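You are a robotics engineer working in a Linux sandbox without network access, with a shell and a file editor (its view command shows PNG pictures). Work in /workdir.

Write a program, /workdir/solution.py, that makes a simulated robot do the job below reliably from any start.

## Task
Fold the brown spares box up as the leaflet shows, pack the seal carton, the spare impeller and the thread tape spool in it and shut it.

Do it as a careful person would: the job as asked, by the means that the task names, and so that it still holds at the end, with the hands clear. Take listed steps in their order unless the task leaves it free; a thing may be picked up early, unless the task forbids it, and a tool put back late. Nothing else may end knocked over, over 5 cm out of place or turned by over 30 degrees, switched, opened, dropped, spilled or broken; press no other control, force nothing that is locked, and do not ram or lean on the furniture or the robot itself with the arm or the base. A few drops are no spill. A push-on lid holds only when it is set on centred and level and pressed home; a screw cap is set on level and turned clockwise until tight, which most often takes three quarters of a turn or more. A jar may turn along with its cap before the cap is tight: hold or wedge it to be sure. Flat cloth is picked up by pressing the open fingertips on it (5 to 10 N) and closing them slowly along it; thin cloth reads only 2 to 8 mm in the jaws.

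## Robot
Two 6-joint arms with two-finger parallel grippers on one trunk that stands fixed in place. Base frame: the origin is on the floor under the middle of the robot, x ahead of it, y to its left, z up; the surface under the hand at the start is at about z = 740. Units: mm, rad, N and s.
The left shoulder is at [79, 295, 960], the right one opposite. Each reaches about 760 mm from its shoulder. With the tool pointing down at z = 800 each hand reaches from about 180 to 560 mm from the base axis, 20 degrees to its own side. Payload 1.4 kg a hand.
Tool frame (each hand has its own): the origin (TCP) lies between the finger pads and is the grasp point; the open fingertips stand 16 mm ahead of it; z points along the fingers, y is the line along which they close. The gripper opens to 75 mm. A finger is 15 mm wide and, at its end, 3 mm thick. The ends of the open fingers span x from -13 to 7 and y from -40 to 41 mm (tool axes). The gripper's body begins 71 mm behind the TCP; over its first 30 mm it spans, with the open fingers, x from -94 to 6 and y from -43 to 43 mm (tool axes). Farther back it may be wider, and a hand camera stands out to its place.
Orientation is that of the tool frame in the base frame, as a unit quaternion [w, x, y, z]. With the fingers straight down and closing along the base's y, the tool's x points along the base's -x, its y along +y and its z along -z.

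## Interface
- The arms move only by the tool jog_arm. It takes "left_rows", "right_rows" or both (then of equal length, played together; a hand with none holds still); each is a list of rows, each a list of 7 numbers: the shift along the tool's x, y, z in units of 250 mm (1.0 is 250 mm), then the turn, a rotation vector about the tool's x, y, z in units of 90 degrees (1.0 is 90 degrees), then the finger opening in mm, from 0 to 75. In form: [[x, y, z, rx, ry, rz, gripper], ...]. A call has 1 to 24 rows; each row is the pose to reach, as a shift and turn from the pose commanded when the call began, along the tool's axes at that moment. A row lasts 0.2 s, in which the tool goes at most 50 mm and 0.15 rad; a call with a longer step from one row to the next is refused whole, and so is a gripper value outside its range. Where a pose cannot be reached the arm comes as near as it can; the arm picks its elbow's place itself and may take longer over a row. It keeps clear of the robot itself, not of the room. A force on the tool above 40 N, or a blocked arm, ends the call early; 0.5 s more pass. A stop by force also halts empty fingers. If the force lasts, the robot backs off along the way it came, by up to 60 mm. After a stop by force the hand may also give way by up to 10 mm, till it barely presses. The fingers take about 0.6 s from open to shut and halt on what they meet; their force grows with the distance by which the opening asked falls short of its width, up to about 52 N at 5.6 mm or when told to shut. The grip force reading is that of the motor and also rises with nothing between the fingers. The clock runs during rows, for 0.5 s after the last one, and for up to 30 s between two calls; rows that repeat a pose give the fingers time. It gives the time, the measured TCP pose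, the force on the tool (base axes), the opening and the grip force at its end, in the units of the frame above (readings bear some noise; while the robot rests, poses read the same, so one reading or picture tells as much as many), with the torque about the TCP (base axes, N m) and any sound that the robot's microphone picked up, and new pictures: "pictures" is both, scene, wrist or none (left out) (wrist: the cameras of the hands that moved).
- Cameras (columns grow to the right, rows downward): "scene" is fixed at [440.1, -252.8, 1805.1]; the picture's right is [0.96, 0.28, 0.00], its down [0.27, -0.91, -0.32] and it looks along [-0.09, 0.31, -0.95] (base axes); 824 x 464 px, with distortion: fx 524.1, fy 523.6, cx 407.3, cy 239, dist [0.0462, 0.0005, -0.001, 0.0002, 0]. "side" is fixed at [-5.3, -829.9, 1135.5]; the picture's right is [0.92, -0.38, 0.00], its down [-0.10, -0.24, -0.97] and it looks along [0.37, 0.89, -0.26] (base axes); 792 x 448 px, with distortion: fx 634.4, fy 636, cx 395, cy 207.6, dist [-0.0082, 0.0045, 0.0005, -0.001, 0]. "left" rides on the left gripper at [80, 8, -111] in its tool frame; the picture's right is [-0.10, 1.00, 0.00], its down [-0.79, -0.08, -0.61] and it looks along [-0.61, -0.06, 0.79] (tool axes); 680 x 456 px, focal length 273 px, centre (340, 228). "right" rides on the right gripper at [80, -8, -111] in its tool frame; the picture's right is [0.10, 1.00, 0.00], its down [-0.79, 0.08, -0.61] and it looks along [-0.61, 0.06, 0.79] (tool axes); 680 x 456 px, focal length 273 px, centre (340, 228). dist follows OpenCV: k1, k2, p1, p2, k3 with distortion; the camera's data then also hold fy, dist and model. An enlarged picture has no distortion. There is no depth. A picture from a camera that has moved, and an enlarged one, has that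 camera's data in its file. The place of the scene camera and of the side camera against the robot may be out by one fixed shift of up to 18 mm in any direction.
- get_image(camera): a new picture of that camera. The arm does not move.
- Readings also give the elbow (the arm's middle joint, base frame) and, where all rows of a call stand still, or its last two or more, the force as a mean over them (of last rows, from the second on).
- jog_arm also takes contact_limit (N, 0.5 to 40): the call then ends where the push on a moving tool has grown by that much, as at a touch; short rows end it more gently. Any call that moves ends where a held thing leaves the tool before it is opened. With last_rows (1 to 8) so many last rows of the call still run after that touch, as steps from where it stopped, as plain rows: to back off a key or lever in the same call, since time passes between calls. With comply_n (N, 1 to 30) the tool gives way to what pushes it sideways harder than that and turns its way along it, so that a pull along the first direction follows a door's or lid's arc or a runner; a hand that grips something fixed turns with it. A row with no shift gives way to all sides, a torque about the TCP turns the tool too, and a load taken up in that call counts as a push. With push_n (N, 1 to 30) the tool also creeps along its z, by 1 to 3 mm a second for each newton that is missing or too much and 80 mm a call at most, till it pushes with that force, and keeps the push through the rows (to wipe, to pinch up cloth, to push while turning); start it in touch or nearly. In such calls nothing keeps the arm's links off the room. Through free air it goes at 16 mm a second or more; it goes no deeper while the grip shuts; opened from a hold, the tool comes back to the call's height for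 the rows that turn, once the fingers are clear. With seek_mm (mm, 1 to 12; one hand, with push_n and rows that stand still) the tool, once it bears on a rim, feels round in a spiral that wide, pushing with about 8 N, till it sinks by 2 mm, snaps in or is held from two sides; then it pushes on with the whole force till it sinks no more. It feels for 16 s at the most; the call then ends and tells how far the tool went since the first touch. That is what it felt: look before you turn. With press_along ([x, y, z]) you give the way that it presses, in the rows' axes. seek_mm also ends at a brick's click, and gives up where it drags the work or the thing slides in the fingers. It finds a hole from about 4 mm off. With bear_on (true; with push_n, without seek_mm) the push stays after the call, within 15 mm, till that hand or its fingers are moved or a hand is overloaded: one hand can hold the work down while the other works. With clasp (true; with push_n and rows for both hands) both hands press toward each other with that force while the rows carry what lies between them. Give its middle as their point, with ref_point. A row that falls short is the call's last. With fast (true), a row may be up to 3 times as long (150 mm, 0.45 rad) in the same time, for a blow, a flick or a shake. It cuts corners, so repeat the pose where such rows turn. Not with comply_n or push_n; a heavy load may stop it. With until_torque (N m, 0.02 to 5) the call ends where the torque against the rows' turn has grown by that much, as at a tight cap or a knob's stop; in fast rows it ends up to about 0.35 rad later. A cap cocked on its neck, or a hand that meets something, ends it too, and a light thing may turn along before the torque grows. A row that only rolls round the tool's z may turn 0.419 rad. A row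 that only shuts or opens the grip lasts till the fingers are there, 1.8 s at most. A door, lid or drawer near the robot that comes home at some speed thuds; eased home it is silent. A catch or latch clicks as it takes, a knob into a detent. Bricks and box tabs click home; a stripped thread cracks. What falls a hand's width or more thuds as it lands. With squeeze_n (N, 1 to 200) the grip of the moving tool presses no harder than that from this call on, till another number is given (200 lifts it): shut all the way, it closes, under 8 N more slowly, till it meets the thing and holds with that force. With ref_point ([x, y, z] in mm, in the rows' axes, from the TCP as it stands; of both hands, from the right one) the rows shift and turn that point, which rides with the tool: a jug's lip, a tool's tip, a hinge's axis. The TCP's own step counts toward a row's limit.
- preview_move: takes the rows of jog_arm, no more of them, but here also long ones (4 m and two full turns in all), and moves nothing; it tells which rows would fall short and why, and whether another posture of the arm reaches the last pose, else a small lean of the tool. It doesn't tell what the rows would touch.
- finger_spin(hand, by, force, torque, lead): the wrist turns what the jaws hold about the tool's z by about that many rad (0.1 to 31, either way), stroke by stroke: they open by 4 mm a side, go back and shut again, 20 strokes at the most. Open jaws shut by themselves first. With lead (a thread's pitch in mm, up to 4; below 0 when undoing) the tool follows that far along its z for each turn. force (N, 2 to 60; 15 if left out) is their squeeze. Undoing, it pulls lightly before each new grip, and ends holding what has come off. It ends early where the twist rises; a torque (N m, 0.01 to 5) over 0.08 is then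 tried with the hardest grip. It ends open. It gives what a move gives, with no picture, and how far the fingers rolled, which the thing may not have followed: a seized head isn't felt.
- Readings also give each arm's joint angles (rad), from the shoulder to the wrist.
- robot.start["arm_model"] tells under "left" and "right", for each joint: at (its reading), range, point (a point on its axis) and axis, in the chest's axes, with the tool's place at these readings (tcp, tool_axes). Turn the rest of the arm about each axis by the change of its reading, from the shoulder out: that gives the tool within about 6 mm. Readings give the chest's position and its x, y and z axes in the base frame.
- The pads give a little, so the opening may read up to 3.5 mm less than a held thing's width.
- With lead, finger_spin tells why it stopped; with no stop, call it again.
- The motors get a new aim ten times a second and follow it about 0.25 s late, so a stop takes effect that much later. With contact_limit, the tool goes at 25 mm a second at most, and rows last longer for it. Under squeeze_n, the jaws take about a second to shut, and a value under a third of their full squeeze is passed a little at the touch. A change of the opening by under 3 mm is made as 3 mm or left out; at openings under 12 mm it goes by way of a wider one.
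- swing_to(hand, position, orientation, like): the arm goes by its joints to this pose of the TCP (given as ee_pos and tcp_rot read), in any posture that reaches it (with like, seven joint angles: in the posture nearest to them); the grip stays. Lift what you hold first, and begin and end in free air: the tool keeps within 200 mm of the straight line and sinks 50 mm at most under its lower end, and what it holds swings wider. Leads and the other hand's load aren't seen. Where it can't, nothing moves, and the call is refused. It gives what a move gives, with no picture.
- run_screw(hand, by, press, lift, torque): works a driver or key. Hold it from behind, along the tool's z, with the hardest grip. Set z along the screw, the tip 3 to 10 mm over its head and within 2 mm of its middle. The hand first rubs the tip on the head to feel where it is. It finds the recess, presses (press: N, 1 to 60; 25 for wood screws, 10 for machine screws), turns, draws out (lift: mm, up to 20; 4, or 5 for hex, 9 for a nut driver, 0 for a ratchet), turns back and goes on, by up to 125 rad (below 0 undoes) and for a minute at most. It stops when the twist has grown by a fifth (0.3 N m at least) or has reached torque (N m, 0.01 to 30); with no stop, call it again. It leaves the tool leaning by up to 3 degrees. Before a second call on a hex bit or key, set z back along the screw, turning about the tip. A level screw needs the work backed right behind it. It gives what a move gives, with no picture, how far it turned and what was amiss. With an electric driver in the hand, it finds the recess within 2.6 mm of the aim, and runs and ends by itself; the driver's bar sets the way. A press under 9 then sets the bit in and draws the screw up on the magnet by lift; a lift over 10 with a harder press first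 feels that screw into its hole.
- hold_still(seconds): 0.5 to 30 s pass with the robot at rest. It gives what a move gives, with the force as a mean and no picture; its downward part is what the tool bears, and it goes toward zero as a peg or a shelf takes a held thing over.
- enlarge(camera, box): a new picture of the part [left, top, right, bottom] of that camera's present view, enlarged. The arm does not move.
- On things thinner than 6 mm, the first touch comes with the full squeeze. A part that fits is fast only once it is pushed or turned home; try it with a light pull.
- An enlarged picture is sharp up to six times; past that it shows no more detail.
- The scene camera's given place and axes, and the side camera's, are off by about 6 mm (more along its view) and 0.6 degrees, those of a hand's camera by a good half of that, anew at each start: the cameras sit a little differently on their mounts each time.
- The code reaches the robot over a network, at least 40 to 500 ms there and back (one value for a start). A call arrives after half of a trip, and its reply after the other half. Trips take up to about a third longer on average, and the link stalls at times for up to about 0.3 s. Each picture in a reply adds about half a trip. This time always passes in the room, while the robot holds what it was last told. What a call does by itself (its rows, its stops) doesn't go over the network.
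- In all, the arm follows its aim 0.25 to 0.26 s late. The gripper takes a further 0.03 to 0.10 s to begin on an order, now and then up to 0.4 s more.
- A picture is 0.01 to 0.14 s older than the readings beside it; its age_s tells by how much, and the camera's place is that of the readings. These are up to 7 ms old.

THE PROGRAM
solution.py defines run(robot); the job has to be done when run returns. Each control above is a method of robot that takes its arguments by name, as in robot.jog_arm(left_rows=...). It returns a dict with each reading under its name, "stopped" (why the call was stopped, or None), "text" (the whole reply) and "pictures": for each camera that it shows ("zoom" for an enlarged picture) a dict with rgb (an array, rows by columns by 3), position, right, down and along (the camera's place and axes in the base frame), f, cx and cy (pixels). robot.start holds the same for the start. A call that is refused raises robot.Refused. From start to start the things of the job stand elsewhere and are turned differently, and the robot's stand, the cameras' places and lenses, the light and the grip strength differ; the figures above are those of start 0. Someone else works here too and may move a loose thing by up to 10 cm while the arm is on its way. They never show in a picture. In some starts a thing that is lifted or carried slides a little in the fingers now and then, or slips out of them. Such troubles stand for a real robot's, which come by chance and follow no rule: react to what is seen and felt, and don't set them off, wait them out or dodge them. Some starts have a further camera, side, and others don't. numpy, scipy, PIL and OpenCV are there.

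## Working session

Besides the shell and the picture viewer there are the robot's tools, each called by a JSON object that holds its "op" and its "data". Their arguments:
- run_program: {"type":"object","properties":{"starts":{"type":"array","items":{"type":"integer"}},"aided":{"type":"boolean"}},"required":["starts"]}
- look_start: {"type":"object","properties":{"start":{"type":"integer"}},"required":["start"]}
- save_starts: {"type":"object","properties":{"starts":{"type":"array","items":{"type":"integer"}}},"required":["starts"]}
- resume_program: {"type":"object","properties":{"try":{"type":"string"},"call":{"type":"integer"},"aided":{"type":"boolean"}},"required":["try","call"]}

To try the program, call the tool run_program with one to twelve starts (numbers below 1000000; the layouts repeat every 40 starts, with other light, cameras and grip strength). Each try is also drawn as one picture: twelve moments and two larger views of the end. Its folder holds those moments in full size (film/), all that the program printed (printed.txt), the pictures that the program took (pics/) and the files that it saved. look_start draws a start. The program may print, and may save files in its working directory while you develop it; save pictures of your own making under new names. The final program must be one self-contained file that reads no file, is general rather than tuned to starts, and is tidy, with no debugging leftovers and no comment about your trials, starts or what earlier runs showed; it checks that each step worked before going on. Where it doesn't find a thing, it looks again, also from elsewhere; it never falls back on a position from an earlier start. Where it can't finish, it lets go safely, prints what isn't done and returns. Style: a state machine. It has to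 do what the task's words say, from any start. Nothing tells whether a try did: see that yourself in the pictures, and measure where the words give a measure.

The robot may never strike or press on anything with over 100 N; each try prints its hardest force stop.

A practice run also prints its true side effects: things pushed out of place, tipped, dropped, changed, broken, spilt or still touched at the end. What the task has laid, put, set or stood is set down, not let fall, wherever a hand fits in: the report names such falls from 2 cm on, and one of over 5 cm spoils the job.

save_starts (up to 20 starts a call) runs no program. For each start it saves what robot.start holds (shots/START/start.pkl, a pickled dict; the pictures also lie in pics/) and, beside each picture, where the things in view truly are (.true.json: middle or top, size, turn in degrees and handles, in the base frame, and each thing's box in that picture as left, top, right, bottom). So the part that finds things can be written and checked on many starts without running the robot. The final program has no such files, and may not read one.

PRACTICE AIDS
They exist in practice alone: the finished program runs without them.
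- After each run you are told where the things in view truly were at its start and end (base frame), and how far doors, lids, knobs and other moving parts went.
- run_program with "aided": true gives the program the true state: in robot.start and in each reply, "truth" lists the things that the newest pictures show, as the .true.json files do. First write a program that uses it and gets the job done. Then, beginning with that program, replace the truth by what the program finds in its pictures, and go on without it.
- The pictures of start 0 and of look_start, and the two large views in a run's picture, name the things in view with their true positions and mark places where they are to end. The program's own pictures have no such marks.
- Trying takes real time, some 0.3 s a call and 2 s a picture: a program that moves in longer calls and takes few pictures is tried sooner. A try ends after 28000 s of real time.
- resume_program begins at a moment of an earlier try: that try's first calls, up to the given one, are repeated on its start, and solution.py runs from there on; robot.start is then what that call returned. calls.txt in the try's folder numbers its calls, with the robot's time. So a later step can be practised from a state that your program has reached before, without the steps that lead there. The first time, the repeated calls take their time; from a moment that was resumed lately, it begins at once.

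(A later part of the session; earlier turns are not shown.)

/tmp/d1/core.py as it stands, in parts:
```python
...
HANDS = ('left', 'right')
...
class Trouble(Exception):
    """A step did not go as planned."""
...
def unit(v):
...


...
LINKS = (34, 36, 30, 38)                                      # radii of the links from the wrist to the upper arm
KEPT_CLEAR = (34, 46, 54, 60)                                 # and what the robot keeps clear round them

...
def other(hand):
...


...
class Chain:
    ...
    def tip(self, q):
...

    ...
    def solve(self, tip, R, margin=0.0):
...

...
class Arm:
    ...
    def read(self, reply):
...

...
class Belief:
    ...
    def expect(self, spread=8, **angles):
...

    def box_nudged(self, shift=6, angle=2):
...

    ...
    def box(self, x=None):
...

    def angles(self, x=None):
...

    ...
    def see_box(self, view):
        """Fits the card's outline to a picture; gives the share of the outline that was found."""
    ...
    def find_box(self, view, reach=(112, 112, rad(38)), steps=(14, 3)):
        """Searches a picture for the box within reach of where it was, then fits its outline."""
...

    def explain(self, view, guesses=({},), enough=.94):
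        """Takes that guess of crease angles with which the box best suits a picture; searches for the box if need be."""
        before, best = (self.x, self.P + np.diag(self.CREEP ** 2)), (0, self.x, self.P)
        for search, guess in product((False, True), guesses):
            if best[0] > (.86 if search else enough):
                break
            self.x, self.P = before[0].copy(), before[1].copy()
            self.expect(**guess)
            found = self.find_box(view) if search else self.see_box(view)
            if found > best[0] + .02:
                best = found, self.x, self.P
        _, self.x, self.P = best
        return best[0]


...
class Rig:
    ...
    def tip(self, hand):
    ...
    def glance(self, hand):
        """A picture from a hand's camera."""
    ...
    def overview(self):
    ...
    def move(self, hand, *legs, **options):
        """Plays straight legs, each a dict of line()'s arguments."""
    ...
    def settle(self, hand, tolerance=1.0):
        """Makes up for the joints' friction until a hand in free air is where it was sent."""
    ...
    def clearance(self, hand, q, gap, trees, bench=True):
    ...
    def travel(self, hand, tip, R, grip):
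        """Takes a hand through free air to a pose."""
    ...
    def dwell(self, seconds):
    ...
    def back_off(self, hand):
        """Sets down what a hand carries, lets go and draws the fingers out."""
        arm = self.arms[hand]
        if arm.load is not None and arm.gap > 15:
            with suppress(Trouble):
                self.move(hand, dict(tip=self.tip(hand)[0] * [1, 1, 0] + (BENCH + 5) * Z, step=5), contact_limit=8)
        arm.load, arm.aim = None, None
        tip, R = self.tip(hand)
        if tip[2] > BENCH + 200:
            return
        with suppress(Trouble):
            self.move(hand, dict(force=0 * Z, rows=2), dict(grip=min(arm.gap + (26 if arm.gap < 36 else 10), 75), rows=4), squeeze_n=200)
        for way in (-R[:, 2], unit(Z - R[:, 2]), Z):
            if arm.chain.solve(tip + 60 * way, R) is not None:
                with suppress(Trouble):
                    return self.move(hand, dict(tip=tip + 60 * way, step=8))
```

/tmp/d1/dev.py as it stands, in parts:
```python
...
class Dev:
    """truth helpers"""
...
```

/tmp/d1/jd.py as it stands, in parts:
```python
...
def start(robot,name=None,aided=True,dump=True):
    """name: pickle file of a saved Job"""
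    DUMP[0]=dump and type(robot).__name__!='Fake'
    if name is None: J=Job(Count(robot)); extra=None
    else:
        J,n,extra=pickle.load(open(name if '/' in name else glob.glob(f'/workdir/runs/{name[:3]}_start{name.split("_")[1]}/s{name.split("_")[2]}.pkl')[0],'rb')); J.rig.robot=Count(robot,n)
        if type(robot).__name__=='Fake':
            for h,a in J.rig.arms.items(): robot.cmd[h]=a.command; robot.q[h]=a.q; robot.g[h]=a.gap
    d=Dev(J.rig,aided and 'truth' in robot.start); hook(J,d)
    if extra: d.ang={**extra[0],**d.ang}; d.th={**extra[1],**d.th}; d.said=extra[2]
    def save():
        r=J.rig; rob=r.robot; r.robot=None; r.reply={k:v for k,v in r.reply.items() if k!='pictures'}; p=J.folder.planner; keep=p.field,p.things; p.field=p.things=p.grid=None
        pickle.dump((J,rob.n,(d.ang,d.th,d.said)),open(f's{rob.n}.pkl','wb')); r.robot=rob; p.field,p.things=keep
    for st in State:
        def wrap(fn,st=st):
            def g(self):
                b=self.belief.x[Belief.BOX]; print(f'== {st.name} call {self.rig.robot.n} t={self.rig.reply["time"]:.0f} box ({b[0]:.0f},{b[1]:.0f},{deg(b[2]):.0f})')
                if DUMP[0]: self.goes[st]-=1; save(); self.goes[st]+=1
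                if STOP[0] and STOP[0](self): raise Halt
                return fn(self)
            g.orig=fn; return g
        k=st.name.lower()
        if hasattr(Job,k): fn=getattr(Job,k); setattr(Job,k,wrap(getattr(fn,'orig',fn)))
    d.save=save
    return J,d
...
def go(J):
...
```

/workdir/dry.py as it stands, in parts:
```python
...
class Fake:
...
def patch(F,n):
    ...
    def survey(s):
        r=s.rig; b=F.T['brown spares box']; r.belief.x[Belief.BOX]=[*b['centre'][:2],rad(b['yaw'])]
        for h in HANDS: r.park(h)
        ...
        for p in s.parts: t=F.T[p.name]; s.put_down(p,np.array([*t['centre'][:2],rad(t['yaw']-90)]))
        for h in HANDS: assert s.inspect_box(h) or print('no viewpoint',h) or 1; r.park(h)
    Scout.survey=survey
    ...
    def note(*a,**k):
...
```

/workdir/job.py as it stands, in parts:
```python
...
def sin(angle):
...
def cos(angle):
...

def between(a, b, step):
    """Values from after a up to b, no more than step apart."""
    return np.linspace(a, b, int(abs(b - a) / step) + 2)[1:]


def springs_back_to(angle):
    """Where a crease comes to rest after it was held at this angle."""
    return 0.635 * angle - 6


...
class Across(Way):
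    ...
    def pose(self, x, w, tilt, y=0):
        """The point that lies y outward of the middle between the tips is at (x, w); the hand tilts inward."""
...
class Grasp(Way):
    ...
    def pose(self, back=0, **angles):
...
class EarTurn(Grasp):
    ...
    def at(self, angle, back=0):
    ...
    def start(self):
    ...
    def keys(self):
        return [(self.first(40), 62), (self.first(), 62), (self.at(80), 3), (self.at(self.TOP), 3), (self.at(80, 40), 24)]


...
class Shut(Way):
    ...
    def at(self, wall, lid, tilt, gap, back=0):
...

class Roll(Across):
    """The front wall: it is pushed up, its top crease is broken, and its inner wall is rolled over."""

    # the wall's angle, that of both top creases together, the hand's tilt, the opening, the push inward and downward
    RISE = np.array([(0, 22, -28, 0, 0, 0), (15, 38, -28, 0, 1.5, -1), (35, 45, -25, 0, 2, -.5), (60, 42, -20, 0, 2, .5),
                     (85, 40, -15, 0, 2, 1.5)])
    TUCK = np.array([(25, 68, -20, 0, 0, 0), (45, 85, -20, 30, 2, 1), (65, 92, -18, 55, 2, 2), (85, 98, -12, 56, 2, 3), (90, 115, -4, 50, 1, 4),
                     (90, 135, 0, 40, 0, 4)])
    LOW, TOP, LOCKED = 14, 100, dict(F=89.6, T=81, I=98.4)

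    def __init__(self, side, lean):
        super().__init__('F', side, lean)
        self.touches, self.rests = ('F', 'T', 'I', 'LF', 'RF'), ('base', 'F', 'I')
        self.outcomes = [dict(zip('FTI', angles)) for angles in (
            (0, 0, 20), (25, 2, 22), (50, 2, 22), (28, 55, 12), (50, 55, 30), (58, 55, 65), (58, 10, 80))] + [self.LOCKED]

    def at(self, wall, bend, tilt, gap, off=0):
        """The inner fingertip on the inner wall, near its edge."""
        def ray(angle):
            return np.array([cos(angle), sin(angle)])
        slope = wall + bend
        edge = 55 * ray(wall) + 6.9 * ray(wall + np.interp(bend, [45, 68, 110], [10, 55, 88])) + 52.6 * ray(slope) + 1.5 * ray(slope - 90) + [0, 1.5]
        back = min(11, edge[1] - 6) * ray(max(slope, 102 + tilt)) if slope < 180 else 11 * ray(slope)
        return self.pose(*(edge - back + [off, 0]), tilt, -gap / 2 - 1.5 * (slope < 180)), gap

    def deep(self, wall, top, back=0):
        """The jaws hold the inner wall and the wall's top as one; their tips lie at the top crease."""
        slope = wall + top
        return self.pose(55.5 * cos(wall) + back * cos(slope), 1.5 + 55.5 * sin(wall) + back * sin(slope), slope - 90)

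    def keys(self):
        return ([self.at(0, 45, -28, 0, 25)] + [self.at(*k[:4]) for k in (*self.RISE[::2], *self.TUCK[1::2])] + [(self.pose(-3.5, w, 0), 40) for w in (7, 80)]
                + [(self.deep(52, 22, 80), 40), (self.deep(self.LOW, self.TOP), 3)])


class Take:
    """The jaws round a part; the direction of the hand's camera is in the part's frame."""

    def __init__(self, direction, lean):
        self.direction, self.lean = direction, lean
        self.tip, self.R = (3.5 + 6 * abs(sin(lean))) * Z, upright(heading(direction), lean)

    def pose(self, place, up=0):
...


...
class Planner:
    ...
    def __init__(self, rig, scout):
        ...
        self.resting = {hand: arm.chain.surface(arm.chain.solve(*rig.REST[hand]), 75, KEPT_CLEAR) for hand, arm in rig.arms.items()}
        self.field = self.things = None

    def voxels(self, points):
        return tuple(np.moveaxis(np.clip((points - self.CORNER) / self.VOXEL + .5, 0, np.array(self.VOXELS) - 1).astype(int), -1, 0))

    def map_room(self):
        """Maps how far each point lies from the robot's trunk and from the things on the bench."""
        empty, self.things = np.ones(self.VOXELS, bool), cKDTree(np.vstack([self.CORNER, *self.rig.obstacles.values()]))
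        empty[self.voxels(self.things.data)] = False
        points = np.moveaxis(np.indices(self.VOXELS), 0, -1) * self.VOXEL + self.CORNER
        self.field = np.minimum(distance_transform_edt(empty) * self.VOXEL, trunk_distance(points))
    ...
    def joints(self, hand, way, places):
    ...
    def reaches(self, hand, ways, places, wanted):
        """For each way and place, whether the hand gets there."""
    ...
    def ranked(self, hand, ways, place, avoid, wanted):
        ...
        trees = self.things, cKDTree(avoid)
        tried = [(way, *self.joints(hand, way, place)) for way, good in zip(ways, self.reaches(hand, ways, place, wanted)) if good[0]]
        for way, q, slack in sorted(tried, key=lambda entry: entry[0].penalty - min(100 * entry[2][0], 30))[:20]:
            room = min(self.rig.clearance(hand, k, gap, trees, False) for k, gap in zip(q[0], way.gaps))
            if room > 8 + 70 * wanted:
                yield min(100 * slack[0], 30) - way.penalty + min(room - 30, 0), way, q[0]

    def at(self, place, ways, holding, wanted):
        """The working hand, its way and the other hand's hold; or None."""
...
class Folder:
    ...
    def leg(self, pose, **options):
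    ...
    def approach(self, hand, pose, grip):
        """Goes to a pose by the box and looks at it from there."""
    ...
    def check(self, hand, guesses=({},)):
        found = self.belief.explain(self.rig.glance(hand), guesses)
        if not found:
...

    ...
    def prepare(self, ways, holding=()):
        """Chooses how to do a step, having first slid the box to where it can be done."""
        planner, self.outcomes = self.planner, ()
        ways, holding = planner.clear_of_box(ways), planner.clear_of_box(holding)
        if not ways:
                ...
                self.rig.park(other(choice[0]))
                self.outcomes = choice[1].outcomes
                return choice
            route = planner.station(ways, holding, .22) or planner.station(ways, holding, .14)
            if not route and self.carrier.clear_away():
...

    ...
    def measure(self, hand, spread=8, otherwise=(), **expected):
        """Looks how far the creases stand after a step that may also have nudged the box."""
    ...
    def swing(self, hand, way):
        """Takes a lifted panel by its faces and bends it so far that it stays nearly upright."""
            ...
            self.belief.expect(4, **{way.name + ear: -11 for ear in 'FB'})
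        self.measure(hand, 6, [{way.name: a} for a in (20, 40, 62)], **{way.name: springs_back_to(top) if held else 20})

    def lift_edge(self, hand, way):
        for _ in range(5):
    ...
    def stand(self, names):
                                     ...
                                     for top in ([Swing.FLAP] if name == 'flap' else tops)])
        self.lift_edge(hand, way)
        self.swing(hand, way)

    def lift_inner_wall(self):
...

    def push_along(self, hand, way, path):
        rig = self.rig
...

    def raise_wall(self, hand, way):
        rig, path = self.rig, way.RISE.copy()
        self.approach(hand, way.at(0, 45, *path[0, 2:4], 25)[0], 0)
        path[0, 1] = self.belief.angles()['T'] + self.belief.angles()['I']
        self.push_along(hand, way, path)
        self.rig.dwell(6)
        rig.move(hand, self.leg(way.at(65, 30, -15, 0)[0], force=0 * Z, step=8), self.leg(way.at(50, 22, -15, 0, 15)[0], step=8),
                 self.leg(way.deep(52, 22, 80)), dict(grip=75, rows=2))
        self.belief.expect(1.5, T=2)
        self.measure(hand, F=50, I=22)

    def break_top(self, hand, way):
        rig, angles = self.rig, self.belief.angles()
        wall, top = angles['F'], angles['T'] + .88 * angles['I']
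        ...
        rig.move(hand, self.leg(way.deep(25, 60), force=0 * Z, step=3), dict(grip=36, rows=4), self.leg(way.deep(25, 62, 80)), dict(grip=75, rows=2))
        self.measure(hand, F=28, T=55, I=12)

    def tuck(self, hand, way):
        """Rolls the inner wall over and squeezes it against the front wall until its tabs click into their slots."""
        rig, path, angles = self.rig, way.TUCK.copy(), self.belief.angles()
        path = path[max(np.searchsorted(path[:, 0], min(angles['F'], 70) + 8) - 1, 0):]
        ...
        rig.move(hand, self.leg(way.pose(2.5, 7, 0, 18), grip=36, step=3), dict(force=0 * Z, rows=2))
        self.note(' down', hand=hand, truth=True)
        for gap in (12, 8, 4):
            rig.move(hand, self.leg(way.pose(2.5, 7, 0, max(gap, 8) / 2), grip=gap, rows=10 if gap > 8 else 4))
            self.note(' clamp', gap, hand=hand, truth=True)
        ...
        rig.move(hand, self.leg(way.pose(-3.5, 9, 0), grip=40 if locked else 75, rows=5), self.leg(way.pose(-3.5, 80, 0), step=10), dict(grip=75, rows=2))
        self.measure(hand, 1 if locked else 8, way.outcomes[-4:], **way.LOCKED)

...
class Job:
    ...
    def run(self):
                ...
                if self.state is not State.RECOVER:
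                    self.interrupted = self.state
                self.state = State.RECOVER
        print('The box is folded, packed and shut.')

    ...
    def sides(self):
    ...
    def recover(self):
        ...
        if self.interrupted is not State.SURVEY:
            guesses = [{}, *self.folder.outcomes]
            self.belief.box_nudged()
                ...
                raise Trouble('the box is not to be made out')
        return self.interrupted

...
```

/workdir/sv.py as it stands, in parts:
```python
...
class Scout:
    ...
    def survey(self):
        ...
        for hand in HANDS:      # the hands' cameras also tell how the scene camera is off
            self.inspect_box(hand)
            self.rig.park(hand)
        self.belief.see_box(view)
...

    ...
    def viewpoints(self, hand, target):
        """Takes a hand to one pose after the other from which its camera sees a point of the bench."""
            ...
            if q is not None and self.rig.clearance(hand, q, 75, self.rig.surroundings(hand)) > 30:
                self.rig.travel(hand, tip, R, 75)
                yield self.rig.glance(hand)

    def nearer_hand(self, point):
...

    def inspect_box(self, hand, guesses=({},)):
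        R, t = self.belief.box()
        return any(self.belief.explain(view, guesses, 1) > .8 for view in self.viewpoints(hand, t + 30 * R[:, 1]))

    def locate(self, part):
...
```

```bash
cd /workdir; cp job.py job_v2.py; cp core.py core_v2.py; cp sv.py sv_v2.py; python - <<'E'
import re
s=open('job.py').read()
def rep(a,b,n=1):
    global s
    assert s.count(a)>=1,a
    s=s.replace(a,b) if n==0 else s.replace(a,b,n)
i=s.index('class Roll(Across):'); j=s.index('class Take:')
s=s[:i]+'''class Roll(Across):
    """The front wall: it is pushed up, its top crease is broken, and its inner wall is rolled over."""

    # the wall's angle, that of both top creases together, the hand's tilt, the push inward and downward
    RISE = np.array([(0, 22, -28, 0, 0), (15, 38, -28, 1.5, -1), (35, 45, -25, 2, -.5), (60, 42, -20, 2, .5), (85, 40, -15, 2, 1.5)])
    # the outer fingertip's height, the hand's tilt, the opening, the push inward and downward
    TUCK = np.array([(48, -40, 75, 3.5, 0), (48, -40, 50, 3, .5), (47, -20, 48, 2, 2), (43, 0, 46, 1, 3), (29, 0, 40, 0, 3.5), (7, 0, 36, 0, 3.5)])
    LOW, TOP, LOCKED = 14, 100, dict(F=89.6, T=81, I=98.4)

    def __init__(self, side, lean):
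        super().__init__('F', side, lean)
        self.touches, self.rests = ('F', 'T', 'I', 'LF', 'RF'), ('base', 'F', 'I')
        self.outcomes = [dict(zip('FTI', angles)) for angles in (
            (0, 0, 20), (25, 2, 22), (50, 2, 22), (22, 52, 20), (18, 75, 32), (50, 55, 25), (55, 60, 55))] + [self.LOCKED]

    def on_edge(self, wall, bend, tilt, off=0):
        """The shut fingers lie against the inner wall's edge."""
        edge = 55 * ray(wall) + 6.9 * ray(wall + 10) + 52.6 * ray(wall + bend) + 1.5 * ray(wall + bend - 90) + [0, 1.5]
        return self.pose(*(edge - min(11, edge[1] - 6) * ray(max(wall + bend, 102 + tilt)) + [off, 0]), tilt, -1.5)

    def deep(self, wall, top, back=0):
        """The jaws hold the inner wall and the wall's top as one; their tips lie at the top crease."""
        return self.pose(*(55.5 * ray(wall) + back * ray(wall + top) + [0, 1.5]), wall + top - 90)

    def behind(self, wall, off=0, back=0):
        """The jaws are wide open, the outer finger lies behind the wall's top."""
        tilt = self.TUCK[0, 1]
        top = 55.5 * ray(wall) + 1.5 * ray(wall - 90) + [off, 1.5]
        return self.pose(*(top - min(9, top[1] - 3) * ray(max(wall, 90 + tilt)) + back * ray(90 + tilt)), tilt, 37.5)

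    def astride(self, height, tilt, gap):
        """The outer finger keeps the wall upright, the inner one bears on the inner wall."""
        return self.pose(2.5 + tilt / 40, height, tilt, gap / 2)

    def keys(self):
        return ([(self.on_edge(0, 45, -28, 25), 0), *[(self.on_edge(*k[:3]), 0) for k in self.RISE[::2]], (self.deep(52, 22, 80), 40),
                 (self.deep(self.LOW, self.TOP), 3), (self.behind(22, 10, 60), 75), (self.behind(22), 75)]
                + [(self.astride(*k[:3]), k[2]) for k in self.TUCK[[0, 3, 5]]] + [(self.astride(80, 0, 40), 40)])


'''+s[j:]
rep('''def between(a, b, step):''','''def ray(angle):
    return np.array([cos(angle), sin(angle)])


def between(a, b, step):''')
i=s.index('    def push_along('); j=s.index('    def break_top(')
s=s[:i]+'''    def raise_wall(self, hand, way):
        rig, path = self.rig, way.RISE.copy()
        self.approach(hand, way.on_edge(0, 45, path[0, 2], 25), 0)
        path[0, 1], inward = self.belief.angles()['T'] + self.belief.angles()['I'], self.belief.box()[0] @ Y
        rig.move(hand, self.leg(way.on_edge(*path[0, :3], 12), step=8), self.leg(way.on_edge(*path[0, :3]), step=4))
        rig.move(hand, *[self.leg(way.on_edge(*k[:3]), force=k[3] * inward - k[4] * Z) for k in filled_in(path, 5)])
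        rig.dwell(6)
        rig.move(hand, self.leg(way.on_edge(65, 30, -15), force=0 * Z, step=8), self.leg(way.on_edge(50, 22, -15, 15), step=8),
                 self.leg(way.deep(52, 22, 80)), dict(grip=75, rows=2))
        self.belief.expect(1.5, T=2)
        self.measure(hand, F=50, I=22)

'''+s[j:]
rep('''def springs_back_to(''','''def filled_in(path, count):
    """So many rows from each row of a table to the next."""
    return [row for a, b in zip(path, path[1:]) for row in np.linspace(a, b, count + 1)[1:]]


def springs_back_to(''')
i=s.index('        rig, path, angles = self.rig, way.TUCK.copy()'); j=s.index("        self.note(' down'")
s=s[:i]+'''        rig, clicks = self.rig, self.rig.clicks
        self.approach(hand, way.behind(self.belief.angles()['F'], 10, 60), 75)
        wall, inward = self.belief.angles()['F'], self.belief.box()[0] @ Y
        rig.move(hand, self.leg(way.behind(wall, 10), step=10))
        rig.settle(hand, 2)
        rig.move(hand, self.leg(way.behind(wall), step=4), *[
            self.leg(way.behind(a), force=min(1 + (a - wall) / 15, way.TUCK[0, 3]) * (sin(max(a, 50)) * inward + cos(max(a, 50)) * Z))
            for a in between(wall, 90, 5)])
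        self.note(' up', self.belief.box()[0].T @ (rig.tip(hand)[0] - self.leg(way.behind(90))['tip']), hand=hand, truth=True)
        for stage in zip(way.TUCK, way.TUCK[1:]):
            rig.move(hand, *[self.leg(way.astride(*k[:3]), grip=k[2], force=k[3] * inward - k[4] * Z) for k in filled_in(stage, 6)])
            self.note(' roll', stage[1], self.belief.box()[0].T @ (rig.tip(hand)[0] - self.leg(way.astride(*stage[1][:3]))['tip']), hand=hand, truth=True)
        rig.move(hand, dict(force=0 * Z, rows=2))
'''+s[j:]
rep("self.leg(way.pose(2.5, 7, 0, max(gap, 8) / 2), grip=gap","self.leg(way.astride(7, 0, max(gap, 8)), grip=gap")
rep("self.measure(hand, F=28, T=55, I=12)","self.measure(hand, F=23, T=52, I=20)")
rep("way.outcomes[-4:], **way.LOCKED","way.outcomes[-5:], **way.LOCKED")
rep("found = self.belief.explain(self.rig.glance(hand), guesses)","found = self.belief.explain([self.rig.glance(hand)], guesses)")
rep("(self.at(80), 3), (self.at(self.TOP), 3),","(self.at(60), 3), (self.at(90), 3), (self.at(120), 3), (self.at(self.TOP), 3),")
# recovery
i=s.index("            guesses = [{}, *self.folder.outcomes]"); j=s.index("        return self.interrupted")
s=s[:i]+'''            self.scout.look_round(self.folder.outcomes)
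'''+s[j:]
rep('''                    self.interrupted = self.state
''','''                    self.interrupted = self.state
                    self.folder.planner.note_failure()
''')
rep('''        self.field = self.things = None
''','''        self.field = self.things = None
        self.chosen, self.failed = [], []       # hands with the first poses of their ways

    def note_failure(self):
        self.failed, self.chosen = self.failed + self.chosen, []

    def failures(self, hand, way):
        """How often much the same way has gone wrong."""
        return sum(hand == h and np.linalg.norm(way.tips[0] - w.tips[0]) < 25 and np.trace(way.turns[0].T @ w.turns[0]) > 2.98 for h, w in self.failed)
''')
rep('''        tried = [(way, *self.joints(hand, way, place)) for way, good in zip(ways, self.reaches(hand, ways, place, wanted)) if good[0]]
        for way, q, slack in sorted(tried, key=lambda entry: entry[0].penalty - min(100 * entry[2][0], 30))[:20]:
            room = min(self.rig.clearance(hand, k, gap, trees, False) for k, gap in zip(q[0], way.gaps))
            if room > 8 + 70 * wanted:
                yield min(100 * slack[0], 30) - way.penalty + min(room - 30, 0), way, q[0]
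''','''        tried = [(way, *self.joints(hand, way, place)) for way, good in zip(ways, self.reaches(hand, ways, place, wanted)) if good[0]]
        tried = [(min(100 * slack[0], 30) - way.penalty - 15 * self.failures(hand, way), way, q[0]) for way, q, slack in tried]
        for worth, way, q in sorted(tried, key=lambda entry: -entry[0])[:20]:
            room = min(self.rig.clearance(hand, k, gap, trees, False) for k, gap in zip(q, way.gaps))
            if room > 8 + 70 * wanted + 6 * self.failures(hand, way):
                yield worth + min(room - 30, 0), way, q
''')
rep('''                self.outcomes = choice[1].outcomes
''','''                self.outcomes = choice[1].outcomes
                planner.chosen = [(hand, way) for hand, way in zip((choice[0], other(choice[0])), choice[1:]) if way]
''')
rep("        planner, self.outcomes = self.planner, ()\n","        planner, self.outcomes, self.planner.chosen = self.planner, (), []\n")
open('job.py','w').write(s)

s=open('core.py').read()
rep("KEPT_CLEAR = (34, 46, 54, 60) ","KEPT_CLEAR = (34, 55, 54, 60) ")
rep('''    def explain(self, view, guesses=({},), enough=.94):
        """Takes that guess of crease angles with which the box best suits a picture; searches for the box if need be."""''','''    def explain(self, views, guesses=({},), enough=.94):
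        """Takes that guess of crease angles with which the box best suits some pictures; searches for the box if need be."""''')
rep("found = self.find_box(view) if search else self.see_box(view)","found = np.mean([self.find_box(view) if search and view is views[0] else self.see_box(view) for view in views])")
rep('''        for way in (-R[:, 2], unit(Z - R[:, 2]), Z):
            if arm.chain.solve(tip + 60 * way, R) is not None:
                with suppress(Trouble):
                    return self.move(hand, dict(tip=tip + 60 * way, step=8))
''','''        away = unit((tip - self.tip(other(hand))[0]) * [1, 1, 0])
        for aside, way in product((0, .4, 1), (-R[:, 2], unit(Z - R[:, 2]), Z)):
            if arm.chain.solve(tip + 60 * (way + aside * away), R) is not None:
                with suppress(Trouble):
                    return self.move(hand, dict(tip=tip + 60 * (way + aside * away), step=8))
''')
open('core.py','w').write(s)

s=open('sv.py').read()
rep('''                self.rig.travel(hand, tip, R, 75)
                yield self.rig.glance(hand)
''','''                with suppress(Trouble):
                    self.rig.travel(hand, tip, R, 75)
                    yield self.rig.glance(hand)
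''')
rep('''    def inspect_box(self, hand, guesses=({},)):
        R, t = self.belief.box()
        return any(self.belief.explain(view, guesses, 1) > .8 for view in self.viewpoints(hand, t + 30 * R[:, 1]))
''','''    def box_views(self, hand):
        R, t = self.belief.box()
        return self.viewpoints(hand, t + 30 * R[:, 1])

    def look_round(self, outcomes):
        """Finds the box and the angles of its creases anew, from above and from both sides."""
        bent = {name: angle for name, angle in self.belief.angles().items() if abs(angle) > 8 or any(name in known for known in outcomes)}
        guesses, views = [{**bent, **outcome} for outcome in ({}, *outcomes)], [self.rig.overview()]
        self.belief.box_nudged()
        self.belief.explain(views, guesses)
        for hand in HANDS:
            views += islice(self.box_views(hand), 1)
        self.belief.box_nudged(2, 1)
        if self.belief.explain(views, guesses, 1) < .5:
            raise Trouble('the box is not to be made out')
''')
rep('''            self.inspect_box(hand)
''','''            any(self.belief.explain([glance]) > .8 for glance in self.box_views(hand))
''')
open('sv.py','w').write(s)
s=open('dry.py').read()
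rep("assert s.inspect_box(h) or print('no viewpoint',h) or 1;","list(islice(s.box_views(h),1)) or print('no viewpoint',h);")
open('dry.py','w').write(s)
s=open('jd.py').read()
rep("    d=Dev(J.rig,aided","    for k in('chosen','failed'): J.folder.planner.__dict__.setdefault(k,[])\n    d=Dev(J.rig,aided")
open('jd.py','w').write(s)
E
cat > solution.py <<'E'
import sys; sys.path.insert(0,'/workdir')
from jd import *
def run(robot):
    J,d=start(robot,'071_10_386'); J.goes.clear(); J.GOES=6; go(J)
E
export OMP_NUM_THREADS=1; python dry.py 10
```

```text
10 R.l >(420,0,45) L.l >(400,20,35) RB.l >(380,40,5) LB.l I.l LF.r RF.r F.r flap.l >(380,40,25) RW.l >(520,0,105) LW.r >(380,160,35) RW.l >(380,200,25) shut.l >(360,180,25) impe.r cart.r >(340,140,25) spoo.r >(360,120,5) shut.l [] 363c 23s
```

```bash
cd /workdir; python - <<'E'
s=open('job.py').read()
def rep(a,b,n=1):
    global s
    assert s.count(a)>=1,a
    s=s.replace(a,b,n)
rep('''        self.lift_edge(hand, way)
        self.swing(hand, way)
''','''        for _ in range(3):
            self.lift_edge(hand, way)
            if self.swing(hand, way):
                return
''')
rep('''**{way.name: springs_back_to(top) if held else 20})
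''','''**{way.name: springs_back_to(top) if held else 20})
        return held and top == way.top
''')
open('job.py','w').write(s)
E
```

```text
(no output)
```

{"op": "resume_program", "data": {"try": "071_start10", "call": 386, "aided": true}}

```text
start 10: the program ran to its end; ended at 1741 s after 546 calls; force stops 0; side effects: none; picture: runs/074_start10/film.png
truly, at the start (base frame, mm): brown spares box middle [392.0, -16.0, 741.0], turned 45.0 degrees; seal carton middle [253.0, -260.0, 752.0], turned 23.0 degrees; brown spares box inside top [391.0, -15.0, 743.0], turned 45.0 degrees; spare impeller middle [469.0, -253.0, 751.0], turned -74.0 degrees; thread tape spool middle [620.0, -203.0, 749.0], turned -129.0 degrees; brown spares box left back ear middle [246.0, -31.0, 741.0], turned to 0.0 degrees (shut 90.0, open 0.0); brown spares box back wall middle [326.0, 50.0, 741.0], turned to -0.0 degrees (shut 90.0, open 0.0); brown spares box left front ear middle [377.0, -162.0, 741.0], turned to -0.0 degrees (shut 90.0, open 0.0); brown spares box left lid wing middle [188.0, 43.0, 741.0], turned to 0.0 degrees (shut 90.0, open 0.0); brown spares box lid middle [263.0, 113.0, 741.0], turned to -0.0 degrees (shut 90.0, open 0.0); brown spares box left side middle [311.0, -97.0, 741.0], turned to -0.0 degrees (shut 90.0, open 0.0); brown spares box lid flap middle [203.0, 173.0, 741.0], turned to 0.0 degrees (shut 90.0, open 0.0); brown spares box right back ear middle [407.0, 130.0, 741.0], turned to 0.0 degrees (shut 90.0, open 0.0); brown spares box right lid wing middle [333.0, 188.0, 741.0], turned to 0.0 degrees (shut 90.0, open 0.0); brown spares box front wall middle [459.0, -83.0, 741.0], turned to -0.0 degrees (shut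 90.0, open 0.0); brown spares box wall top middle [481.0, -105.0, 741.0], turned to -0.0 degrees (shut 90.0, open 0.0)
truly, at the end (base frame, mm): brown spares box middle [344.0, 115.0, 742.0], turned -23.0 degrees; seal carton middle [253.0, -260.0, 752.0], turned 23.0 degrees; brown spares box inside top [345.0, 117.0, 743.0], turned -23.0 degrees; spare impeller middle [469.0, -253.0, 751.0], turned -74.0 degrees; thread tape spool middle [620.0, -203.0, 749.0], turned -129.0 degrees; brown spares box left lid wing middle [341.0, 319.0, 762.0], turned to 88.6 degrees (shut 90.0, open 0.0); brown spares box lid flap middle [443.0, 347.0, 763.0], turned to 71.5 degrees (shut 90.0, open 0.0); brown spares box left back ear middle [316.0, 200.0, 771.0], turned to 83.8 degrees (shut 90.0, open 0.0); brown spares box lid middle [416.0, 284.0, 741.0], turned to 0.0 degrees (shut 90.0, open 0.0); brown spares box left side middle [263.0, 150.0, 769.0], turned to 86.7 degrees (shut 90.0, open 0.0); brown spares box back wall middle [381.0, 202.0, 742.0], turned to -0.0 degrees (shut 90.0, open 0.0); brown spares box right lid wing middle [492.0, 254.0, 762.0], turned to 90.5 degrees (shut 90.0, open 0.0); brown spares box right back ear middle [423.0, 152.0, 770.0], turned to 86.6 degrees (shut 90.0, open 0.0); brown spares box left front ear middle [265.0, 79.0, 771.0], turned to 87.9 degrees (shut 90.0, open 0.0)
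truly, parts that move: brown spares box left back ear turns from 90 (shut) to 0 (open) degrees: 0 at the start, -23.6 to 150.3 on the way, 83.8 at the end; brown spares box back wall turns from 90 (shut) to 0 (open) degrees: -0 at the start, -1.4 to 4.8 on the way, -0 at the end; brown spares box left front ear turns from 90 (shut) to 0 (open) degrees: -0 at the start, -23.4 to 147.4 on the way, 87.9 at the end; brown spares box left lid wing turns from 90 (shut) to 0 (open) degrees: 0 at the start, 0 to 149 on the way, 88.6 at the end; brown spares box lid turns from 90 (shut) to 0 (open) degrees: -0 at the start, -1.5 to 2.4 on the way, 0 at the end; brown spares box left side turns from 90 (shut) to 0 (open) degrees: -0 at the start, -0 to 146.4 on the way, 86.7 at the end; brown spares box lid flap turns from 90 (shut) to 0 (open) degrees: 0 at the start, 0 to 122.7 on the way, 71.5 at the end; brown spares box right back ear turns from 90 (shut) to 0 (open) degrees: 0 at the start, -27.1 to 147.6 on the way, 86.6 at the end
look030 left 0.74)
  (look031 left 0.77)
 seen {} fit 0.80 {} [505, -42] 110.0
plan right ('LW', 1, 12, 0, 149) None
pinched -2.0 5 [45.0, 43.8, 43.6, 42.4] {'LW': 47.4} [505, -40] 110.0
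 seen {'LW': '18+-1.5'} fit 1.00 {'LW': 19.3} [505, -38] 109.0
 held 10.37 {'LW': 149.0} [506, -36] 109.0 [-45.4 195.6  19.8] F[-0.3  0.4  5.7] g1.8/51.5
 seen {'LW': '90+-0.8'} fit 0.99 {'LW': 89.0} [506, -42] 109.0
== WINGS call 778 t=1349 box (502,-42,109)
== BACK_WALL call 778 t=1349 box (502,-42,109)
slide left ('R', 1, 15) [380. 140.] 398.61
  (look036 left 0.84)
  (look037 left 0.80)
 seen {} fit 0.80 {} [383, 152] 40.0
plan left ('RW', 1, 35) ('wall', -45, -1, 18)
  (look038 right 0.72)
While raising the back wall: the front wall is not between the fingers.
== RECOVER call 796 t=1391 box (382,146,39)
== BACK_WALL call 807 t=1420 box (396,159,45)
slide left ('L', 1, 0) [400. 160.] 394.58
  (look042 left 0.87)
  (look043 left 0.88)
 seen {} fit 0.88 {'F': 49.4, 'T': 49.7} [407, 161] 36.0
plan left ('RW', 1, 35) ('wall', -45, -1, 36)
  (look044 right 0.87)
While raising the back wall: the front wall is not between the fingers.
== RECOVER call 824 t=1461 box (399,161,35)
== BACK_WALL call 835 t=1488 box (414,189,37)
plan left ('RW', 1, 35) ('wall', -45, -1, 36)
While raising the back wall: the front wall is not between the fingers.
== RECOVER call 842 t=1509 box (414,190,37)
  (look049 scene 0.85)
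== BACK_WALL call 853 t=1536 box (413,246,36)
slide left ('L', 1, 0) [380. 260.] 35.6
  (look052 left 0.78)
  (look053 left 0.87)
 seen {} fit 0.87 {'F': 16.7, 'T': 38.7, 'I': 56.2, 'L': 86.0, 'LF': 81.3} [388, 257] 36.0
plan left ('RW', 1, 20) ('wall', -45, -1, 36)
  (look054 right 0.84)
While raising the back wall: the front wall is not between the fingers.
== RECOVER call 870 t=1578 box (382,257,35)
== BACK_WALL call 881 t=1604 box (383,258,36)
plan left ('RW', 1, 20) ('wall', -45, -1, 36)
  (look058 right 0.84)
While raising the back wall: the front wall is not between the fingers.
== RECOVER call 888 t=1627 box (383,257,36)
== BACK_WALL call 899 t=1654 box (383,257,36)
slide left ('L', 1, 0) [340. 120.] 336.07
  (look062 left 0.79)
  (look063 left 0.85)
 seen {} fit 0.85 {'LF': 87.9} [344, 115] -23.0
plan left ('LW', 1, 0) ('wall', 45, 1, 18)
While raising the back wall: the front wall is not between the fingers.
== RECOVER call 917 t=1697 box (337,117,-23)
  (look065 scene 0.88)
  (look067 right 0.78)
Not done: raising the back wall; packing the parts; shutting the lid
```

```bash
cd /workdir; sed -n 1,75p runs/074_start10/printed.txt | cut -c1-210
```

```text
== FRONT_WALL call 386 t=737 box (361,46,9)
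plan right ('F', 1, 10, 0) ('lid', 150, 180, 0)
  (look001 right 0.89)
 seen {'F': '41+-1.1', 'I': '32+-2.3'} fit 1.00 {'F': 40.9, 'T': 1.4, 'I': 33.9} [369, 42] 10.0
 deep [-0.6 -0.6 -0.4] {'F': 42.4, 'T': 9.2, 'I': 24.2} [369, 42] 10.0 [  -0.6 -108.7   38.9] F[ 0.2 -0.7  2.6] g3.6/51.5 hold 9.9
 top 32.41 53.2 [ 0.  -4.2 -2.3] {'F': 29.7, 'T': 36.8} [369, 42] 10.0 [   0.  -117.5   30. ] F[-2.6  0.   3.9] g3.4/51.9 hold 11.0
 top 23.34 76.25 [ 0.1 -3.5 -1.5] {'F': 21.6, 'T': 58.5} [369, 42] 10.0 [   0.1 -121.    23. ] F[-1.9 -0.4  4.6] g3.4/52.0 hold 10.2
 top 14.0 100.0 [0.3 1.4 7.3] {'F': 22.7, 'T': 69.8} [369, 42] 10.0 [   0.3 -118.9   23.3] F[-1.8 -0.1  8.9] g3.2/52.0 hold 10.9
 top {'F': 18.3, 'T': 81.3, 'I': 16.5} [369, 42] 10.0 [   0.6 -119.5   20.2] F[-0.5 -0.5  6.6] g2.8/52.3 hold 11.1
 seen {'F': '27+-1.3', 'T': '50+-5.5', 'I': '20+-4.8'} fit 1.00 {'F': 28.2, 'T': 44.1, 'I': 25.0} [369, 42] 10.0
 up [-0.1  2.7  2.7] {'RF': 89.6, 'B': 4.8, 'F': 89.3, 'LF': 89.6} [369, 42] 10.0 tilt 5 747.0 [ -0.1 -36.6  75.8] F[-1.9 -4.  -0.3] g75.0/0.0 hold 10.3
 roll [ 48.  -40.   50.    3.    0.5] [-0.4  2.1  1. ] {'B': 3.8, 'F': 87.8, 'I': 28.1} [369, 42] 10.0 tilt 4 746.0 [ -0.4 -46.7  66.1] F[-1.7 -2.2  1.2] g50.0/0.5 hold 11.5
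 roll [ 47. -20.  48.   2.   2.] [ 0.3  1.8 -0.1] {'B': 2.0, 'T': 55.6, 'I': 38.5} [369, 42] 10.0 tilt 2 744.0 [  0.3 -44.2  56.2] F[-0.7 -0.9  0.7] g49.8/0.2 hold 11.5
 roll [43.  0. 46.  1.  3.] [-0.6  0.8 -1.2] {'R': 87.7, 'B': -0.0, 'F': 89.2, 'T': 67.3, 'I': 48.8} [369, 42] 10.0 [ -0.6 -45.2  42.8] F[-1.4 -1.5  2. ] g47.0/0.2 hold 10.5
 roll [29.   0.  40.   0.   3.5] [-0.5 -1.1 -2.6] {'T': 80.8, 'I': 57.7, 'L': 88.6} [369, 42] 10.0 [ -0.5 -50.1  27.4] F[0.7 0.2 3.2] g38.2/0.5 hold 11.3
 roll [ 7.   0.  36.   0.   3.5] [-0.2  0.3 -1.7] {'R': 89.1, 'F': 88.2, 'T': 86.3, 'I': 65.1} [369, 42] 10.0 [ -0.2 -50.7   6.3] F[-1.1  0.3  2. ] g35.2/1.5 hold 10.2
 down {} [369, 42] 10.0 [ -0.7 -51.1   5.5] F[-0.3  1.1  1.5] g35.4/1.0 hold 10.8
  # 450 stopped in row 10 (right hand): the held thing left the tool; the commanded pose is now the measured one
 clamp 12 {'F': 89.8, 'T': 69.5, 'I': 109.0} [369, 43] 10.0 [  0.5 -63.    8.2] F[ 1.1  0.1 -0.3] g12.0/0.0 hold 10.7
 clamp 8 {'I': 110.3} [369, 43] 10.0 [  0.4 -63.5   7.9] F[ 1.3  1.6 -0.5] g8.8/20.8 hold 11.5
 clamp 4 {} [369, 43] 10.0 [  0.4 -63.5   7.9] F[1.6 1.8 0. ] g8.6/36.3 hold 11.2
  (look006 right 0.70)
 seen {'F': '50+-1.3', 'T': '58+-5.3', 'I': '56+-5.3'} fit 0.87 {'RF': 88.0, 'F': 51.5, 'T': 49.4, 'I': 63.9, 'LF': 87.9} [369, 43] 10.0
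== FRONT_WALL call 465 t=845 box (363,44,9)
plan right ('F', 1, 10, 0) ('lid', 150, 180, 0)
 up [-0.8  1.9  4.4] {'RF': 90.0, 'B': 2.5, 'F': 90.4, 'LF': 90.1} [370, 43] 10.0 tilt 2 744.0 [ -0.8 -37.4  77.5] F[-2.9 -4.1  1.6] g75.0/0.7 hold 9.5
 roll [ 48.  -40.   50.    3.    0.5] [-0.4  2.5  2.2] {'B': 1.4, 'F': 88.7} [370, 45] 10.0 tilt 1 743.0 [ -0.4 -46.4  67.3] F[-1.4 -1.9  0.7] g49.8/0.3 hold 10.3
 roll [ 47. -20.  48.   2.   2.] [-0.3 -0.8 -1.8] {'RF': 89.1, 'B': -0.0, 'F': 83.6, 'LF': 89.0} [370, 45] 10.0 [ -0.3 -46.7  54.4] F[-2.4 -2.8  1.1] g49.8/0.2 hold 10.1
 roll [43.  0. 46.  1.  3.] [-1.9 -1.2 -2.6] {'T': 55.3, 'I': 69.0} [370, 45] 10.0 [ -1.9 -47.2  41.4] F[-1.4 -2.1  0.9] g47.0/0.6 hold 10.6
 roll [29.   0.  40.   0.   3.5] [-2.1 -1.  -4.1] {'F': 86.5, 'T': 60.2, 'I': 81.8} [370, 45] 10.0 [ -2.1 -50.   26. ] F[0.4 0.6 0.8] g41.2/0.4 hold 10.7
 roll [ 7.   0.  36.   0.   3.5] [-1.8  1.1 -4.9] {'F': 87.4, 'T': 64.1, 'I': 86.9} [370, 45] 10.0 [ -1.8 -49.9   3.1] F[0.4 1.4 0.9] g35.4/0.7 hold 11.3
 down {} [370, 45] 10.0 [ -2.3 -49.9   3. ] F[1.3 0.9 1.6] g35.2/0.0 hold 10.6
  # 500 stopped in row 10 (right hand): the held thing left the tool; the commanded pose is now the measured one
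 clamp 12 {'B': 1.0, 'F': 89.8, 'T': 69.6, 'I': 108.4} [370, 45] 10.0 tilt 1 743.0 [ -2.  -60.4   5.1] F[-0.6  1.5 -0.8] g10.8/3.7 hold 12.2
 clamp 8 {'B': 0.0, 'I': 109.9} [370, 45] 10.0 [ -1.9 -61.6   4.2] F[1.2 2.3 0.3] g8.6/29.7 hold 11.9
 clamp 4 {} [370, 45] 10.0 [ -1.9 -61.6   4.2] F[-0.7  2.4 -0.1] g8.6/37.8 hold 11.7
  (look009 right 0.72)
 seen {'F': '53+-1.4', 'T': '59+-5.3', 'I': '54+-5.8'} fit 0.90 {'RF': 88.0, 'F': 51.8, 'T': 49.1, 'I': 64.6, 'LF': 87.9} [370, 45] 10.0
== FRONT_WALL call 515 t=903 box (363,47,10)
plan right ('F', 1, 10, 0) ('lid', 150, 180, 0)
 up [-1.7  1.8  3.4] {'RF': 90.1, 'B': 2.8, 'F': 90.4, 'LF': 90.1} [370, 45] 10.0 tilt 3 745.0 [ -1.7 -37.5  76.5] F[-2.  -3.7  0.8] g75.0/0.0 hold 8.9
 roll [ 48.  -40.   50.    3.    0.5] [-2.4  3.1 -0.1] {'B': 1.6} [370, 47] 10.0 tilt 2 743.0 [ -2.4 -45.7  65. ] F[-0.9 -2.1  1.3] g49.8/0.4 hold 8.8
 roll [ 47. -20.  48.   2.   2.] [-1.6 -0.7 -3.5] {'RF': 89.1, 'B': -0.0, 'F': 84.4, 'LF': 89.1} [370, 47] 10.0 [ -1.6 -46.6  52.8] F[-0.8 -1.6  0.7] g49.8/0.7 hold 9.7
 roll [43.  0. 46.  1.  3.] [-2.1 -1.4 -4.2] {'T': 55.5, 'I': 70.3} [370, 47] 10.0 [ -2.1 -47.4  39.9] F[-2.9 -2.6  1.8] g47.0/0.6 hold 9.6
 roll [29.   0.  40.   0.   3.5] [-1.7 -0.9 -5.9] {'F': 86.7, 'T': 60.2, 'I': 83.0} [370, 47] 10.0 [ -1.7 -49.9  24.1] F[-0.6  0.4  1.2] g41.2/0.5 hold 9.7
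 roll [ 7.   0.  36.   0.   3.5] [-1.7  1.  -4.8] {'T': 62.8, 'I': 87.9} [370, 47] 10.0 [ -1.7 -50.    3.3] F[-0.8  0.5  2.3] g35.2/0.6 hold 9.2
 down {} [370, 47] 10.0 [ -2.  -50.3   2.9] F[0.4 1.  1.4] g35.2/0.1 hold 10.1
 clamp 12 {'F': 89.8, 'T': 69.6, 'I': 107.9} [370, 47] 10.0 tilt 1 742.0 [ -1.5 -60.7   4.5] F[ 0.2  1.2 -0.6] g11.2/5.0 hold 9.3
 clamp 8 {'I': 110.2} [370, 47] 10.0 tilt 1 742.0 [ -1.6 -61.7   4. ] F[ 1.   2.4 -0.6] g9.0/13.5 hold 9.5
 clamp 4 {} [370, 47] 10.0 [ -2.1 -62.    4. ] F[0.4 2.7 0.1] g8.4/52.7 hold 9.7
  (look012 right 0.00)
 seen {'F': '52+-1.6', 'T': '59+-5.3', 'I': '54+-5.8'} fit 0.88 {'RF': 88.0, 'F': 51.9, 'T': 49.1, 'I': 64.9, 'LF': 87.9} [370, 47] 10.0
== FRONT_WALL call 563 t=959 box (363,50,10)
plan right ('F', 1, 10, 0) ('lid', 150, 180, 0)
 up [-0.7  1.8  5. ] {'RF': 90.0, 'B': 2.7, 'F': 90.4, 'LF': 90.0} [370, 47] 10.0 tilt 3 745.0 [ -0.7 -37.4  78.1] F[-1.8 -2.8  0.4] g75.0/0.0 hold 10.1
 roll [ 48.  -40.   50.    3.    0.5] [-1.1  1.2  0.4] {'B': 0.8} [370, 47] 10.0 tilt 1 742.0 [ -1.1 -47.6  65.5] F[-0.3 -1.8  1. ] g49.6/0.5 hold 10.5
 roll [ 47. -20.  48.   2.   2.] [-0.4 -3.4 -2.4] {'RF': 88.9, 'F': 82.1, 'LF': 88.9} [370, 47] 10.0 [ -0.4 -49.4  53.8] F[-1.7 -2.3  0.7] g49.8/0.0 hold 10.9
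 roll [43.  0. 46.  1.  3.] [-1.8 -3.7 -4.7] {'F': 83.7, 'T': 55.4, 'I': 71.4} [370, 47] 10.0 [ -1.8 -49.7  39.4] F[-2.1 -1.5  1.5] g46.8/0.2 hold 10.9
 roll [29.   0.  40.   0.   3.5] [-0.8 -2.1 -4.7] {'F': 86.3, 'T': 60.0, 'I': 82.3} [370, 47] 10.0 [ -0.8 -51.1  25.3] F[-0.5  1.5  1.9] g40.8/0.0 hold 10.3
 roll [ 7.   0.  36.   0.   3.5] [-0.8 -1.  -4.9] {'F': 87.5, 'T': 63.9, 'I': 88.3} [370, 47] 10.0 [ -0.8 -52.    3.2] F[-0.6  0.7  2.7] g35.2/0.1 hold 11.0
 down {} [370, 47] 10.0 [ -1.3 -51.9   2.8] F[-1.7  0.1  1.8] g35.0/0.1 hold 9.6
  # 597 stopped in row 10 (right hand): the held thing left the tool; the commanded pose is now the measured one
 clamp 12 {'F': 89.8, 'T': 69.6, 'I': 108.3} [370, 47] 10.0 tilt 1 742.0 [ -1.  -62.8   4.8] F[-0.3  1.8 -1.1] g11.0/4.6 hold 10.5
 clamp 8 {'B': -0.2, 'T': 72.2} [370, 47] 10.0 [ -0.4 -63.9   4.3] F[0.8 3.3 0. ] g9.2/7.9 hold 10.2
 clamp 4 {} [370, 47] 10.0 [ -0.6 -63.7   4.3] F[ 0.2  2.5 -0.2] g8.4/52.6 hold 11.1
 seen {'F': '87+-1.1', 'T': '80+-7.8', 'I': '98+-8.0'} fit 0.98 {'T': 69.6} [370, 47] 10.0
== FRONT_WALL call 612 t=1016 box (362,51,10)
== WINGS call 612 t=1016 box (362,51,10)
plan left ('flap', -1, 0, 0, 124) None
pinched -2.0 4 [43.4, 42.2, 42.2, 42.2] {'RB': 87.1, 'RF': 87.6, 'LF': 87.5, 'flap': 49.0} [370, 43] 10.0
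 seen {'flap': '23+-1.6'} fit 1.00 {'I': 64.8, 'flap': 21.0} [370, 41] 10.0
  (look018 left 0.86)
 held 14.55 {'L': 87.6, 'flap': 122.7} [369, 35] 9.0 [  1.7 221.4  30.2] F[-1.  -0.7  7. ] g2.4/19.3
 seen {'flap': '74+-0.7'} fit 1.00 {'flap': 72.4} [369, 41] 10.0
== WINGS call 657 t=1101 box (361,45,10)
```

```bash
cd /workdir; sed -n 76,100p runs/074_start10/printed.txt | cut -c1-210; grep -n "click" runs/055*/printed.txt | cut -c1-200; sed -n 7,14p runs/055*/printed.txt | cut -c1-200
```

```text
slide left ('L', 1, 0) [360.  40.] 19.53
  (look020 left 0.00)
While folding the wings and the flap: the box does not look as expected.
== RECOVER call 660 t=1108 box (361,45,10)
  (look021 scene 0.82)
  (look023 right 0.00)
== WINGS call 671 t=1138 box (362,44,9)
slide left ('L', 1, 0) [360.  40.] 19.46
  (look024 left 0.68)
  (look025 left 0.72)
 seen {} fit 0.72 {'F': 50.6, 'T': 48.1} [367, 34] 20.0
plan left ('RW', -1, 0, 0, 149) None
pinched -3.0 2 [42.4, 42.4, 42.4, 42.2] {'R': 88.1, 'RW': 50.0} [366, 32] 20.0
 seen {'RW': '22+-1.5'} fit 0.93 {'RW': 20.7} [365, 31] 21.0
  (look028 left 0.85)
 held 13.13 {'RW': 152.2, 'LB': 84.3} [368, 34] 20.0 [ 53.5 196.   21.3] F[-0.2 -1.7  6.2] g2.0/37.8
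 seen {'RW': '93+-0.8'} fit 1.00 {'RW': 90.8} [373, 34] 20.0
== WINGS call 721 t=1237 box (364,38,20)
slide left ('R', 1, 15) [500. -40.] 109.87
  (look030 left 0.74)
  (look031 left 0.77)
 seen {} fit 0.80 {} [505, -42] 110.0
plan right ('LW', 1, 12, 0, 149) None
pinched -2.0 5 [45.0, 43.8, 43.6, 42.4] {'LW': 47.4} [505, -40] 110.0
 seen {'LW': '18+-1.5'} fit 1.00 {'LW': 19.3} [505, -38] 109.0
10:  # 384 heard: click, click
 down {'T': 97.1, 'I': 55.0} [386, 38] 6.0 [ -1.9 -52.6   9.6] F[ 0.2 -0.5  3.1] g34.4/1.3 hold 11.0
  # 379 stopped in row 10 (right hand): the held thing left the tool; the commanded pose is now the measured one
 shut {'L': 89.0, 'T': 79.5, 'I': 99.6} [387, 38] 6.0 [  0.9 -62.9  12.4] F[ 1.4 -0.1  0.3] g12.2/0.5 hold 1.0
  # 384 heard: click, click
8 {'F': 89.7, 'T': 80.7} [387, 38] 6.0 [  1.9 -63.3  11.7] F[1.  0.4 0. ] g8.8/22.7 hold 0.4
4 {} [387, 38] 6.0 [  1.9 -63.3  11.8] F[-0.3  0.4  0.2] g8.4/51.7 hold 0.9
open {'I': 98.4} [387, 38] 6.0 [  0.2 -64.5  78.5] F[-0.2 -0.7 -1.4] g74.4/0.0 hold 0.6
 seen {'F': '88+-0.9', 'T': '88+-4.0', 'I': '92+-4.0'} fit 0.99 {} [387, 38] 6.0
```

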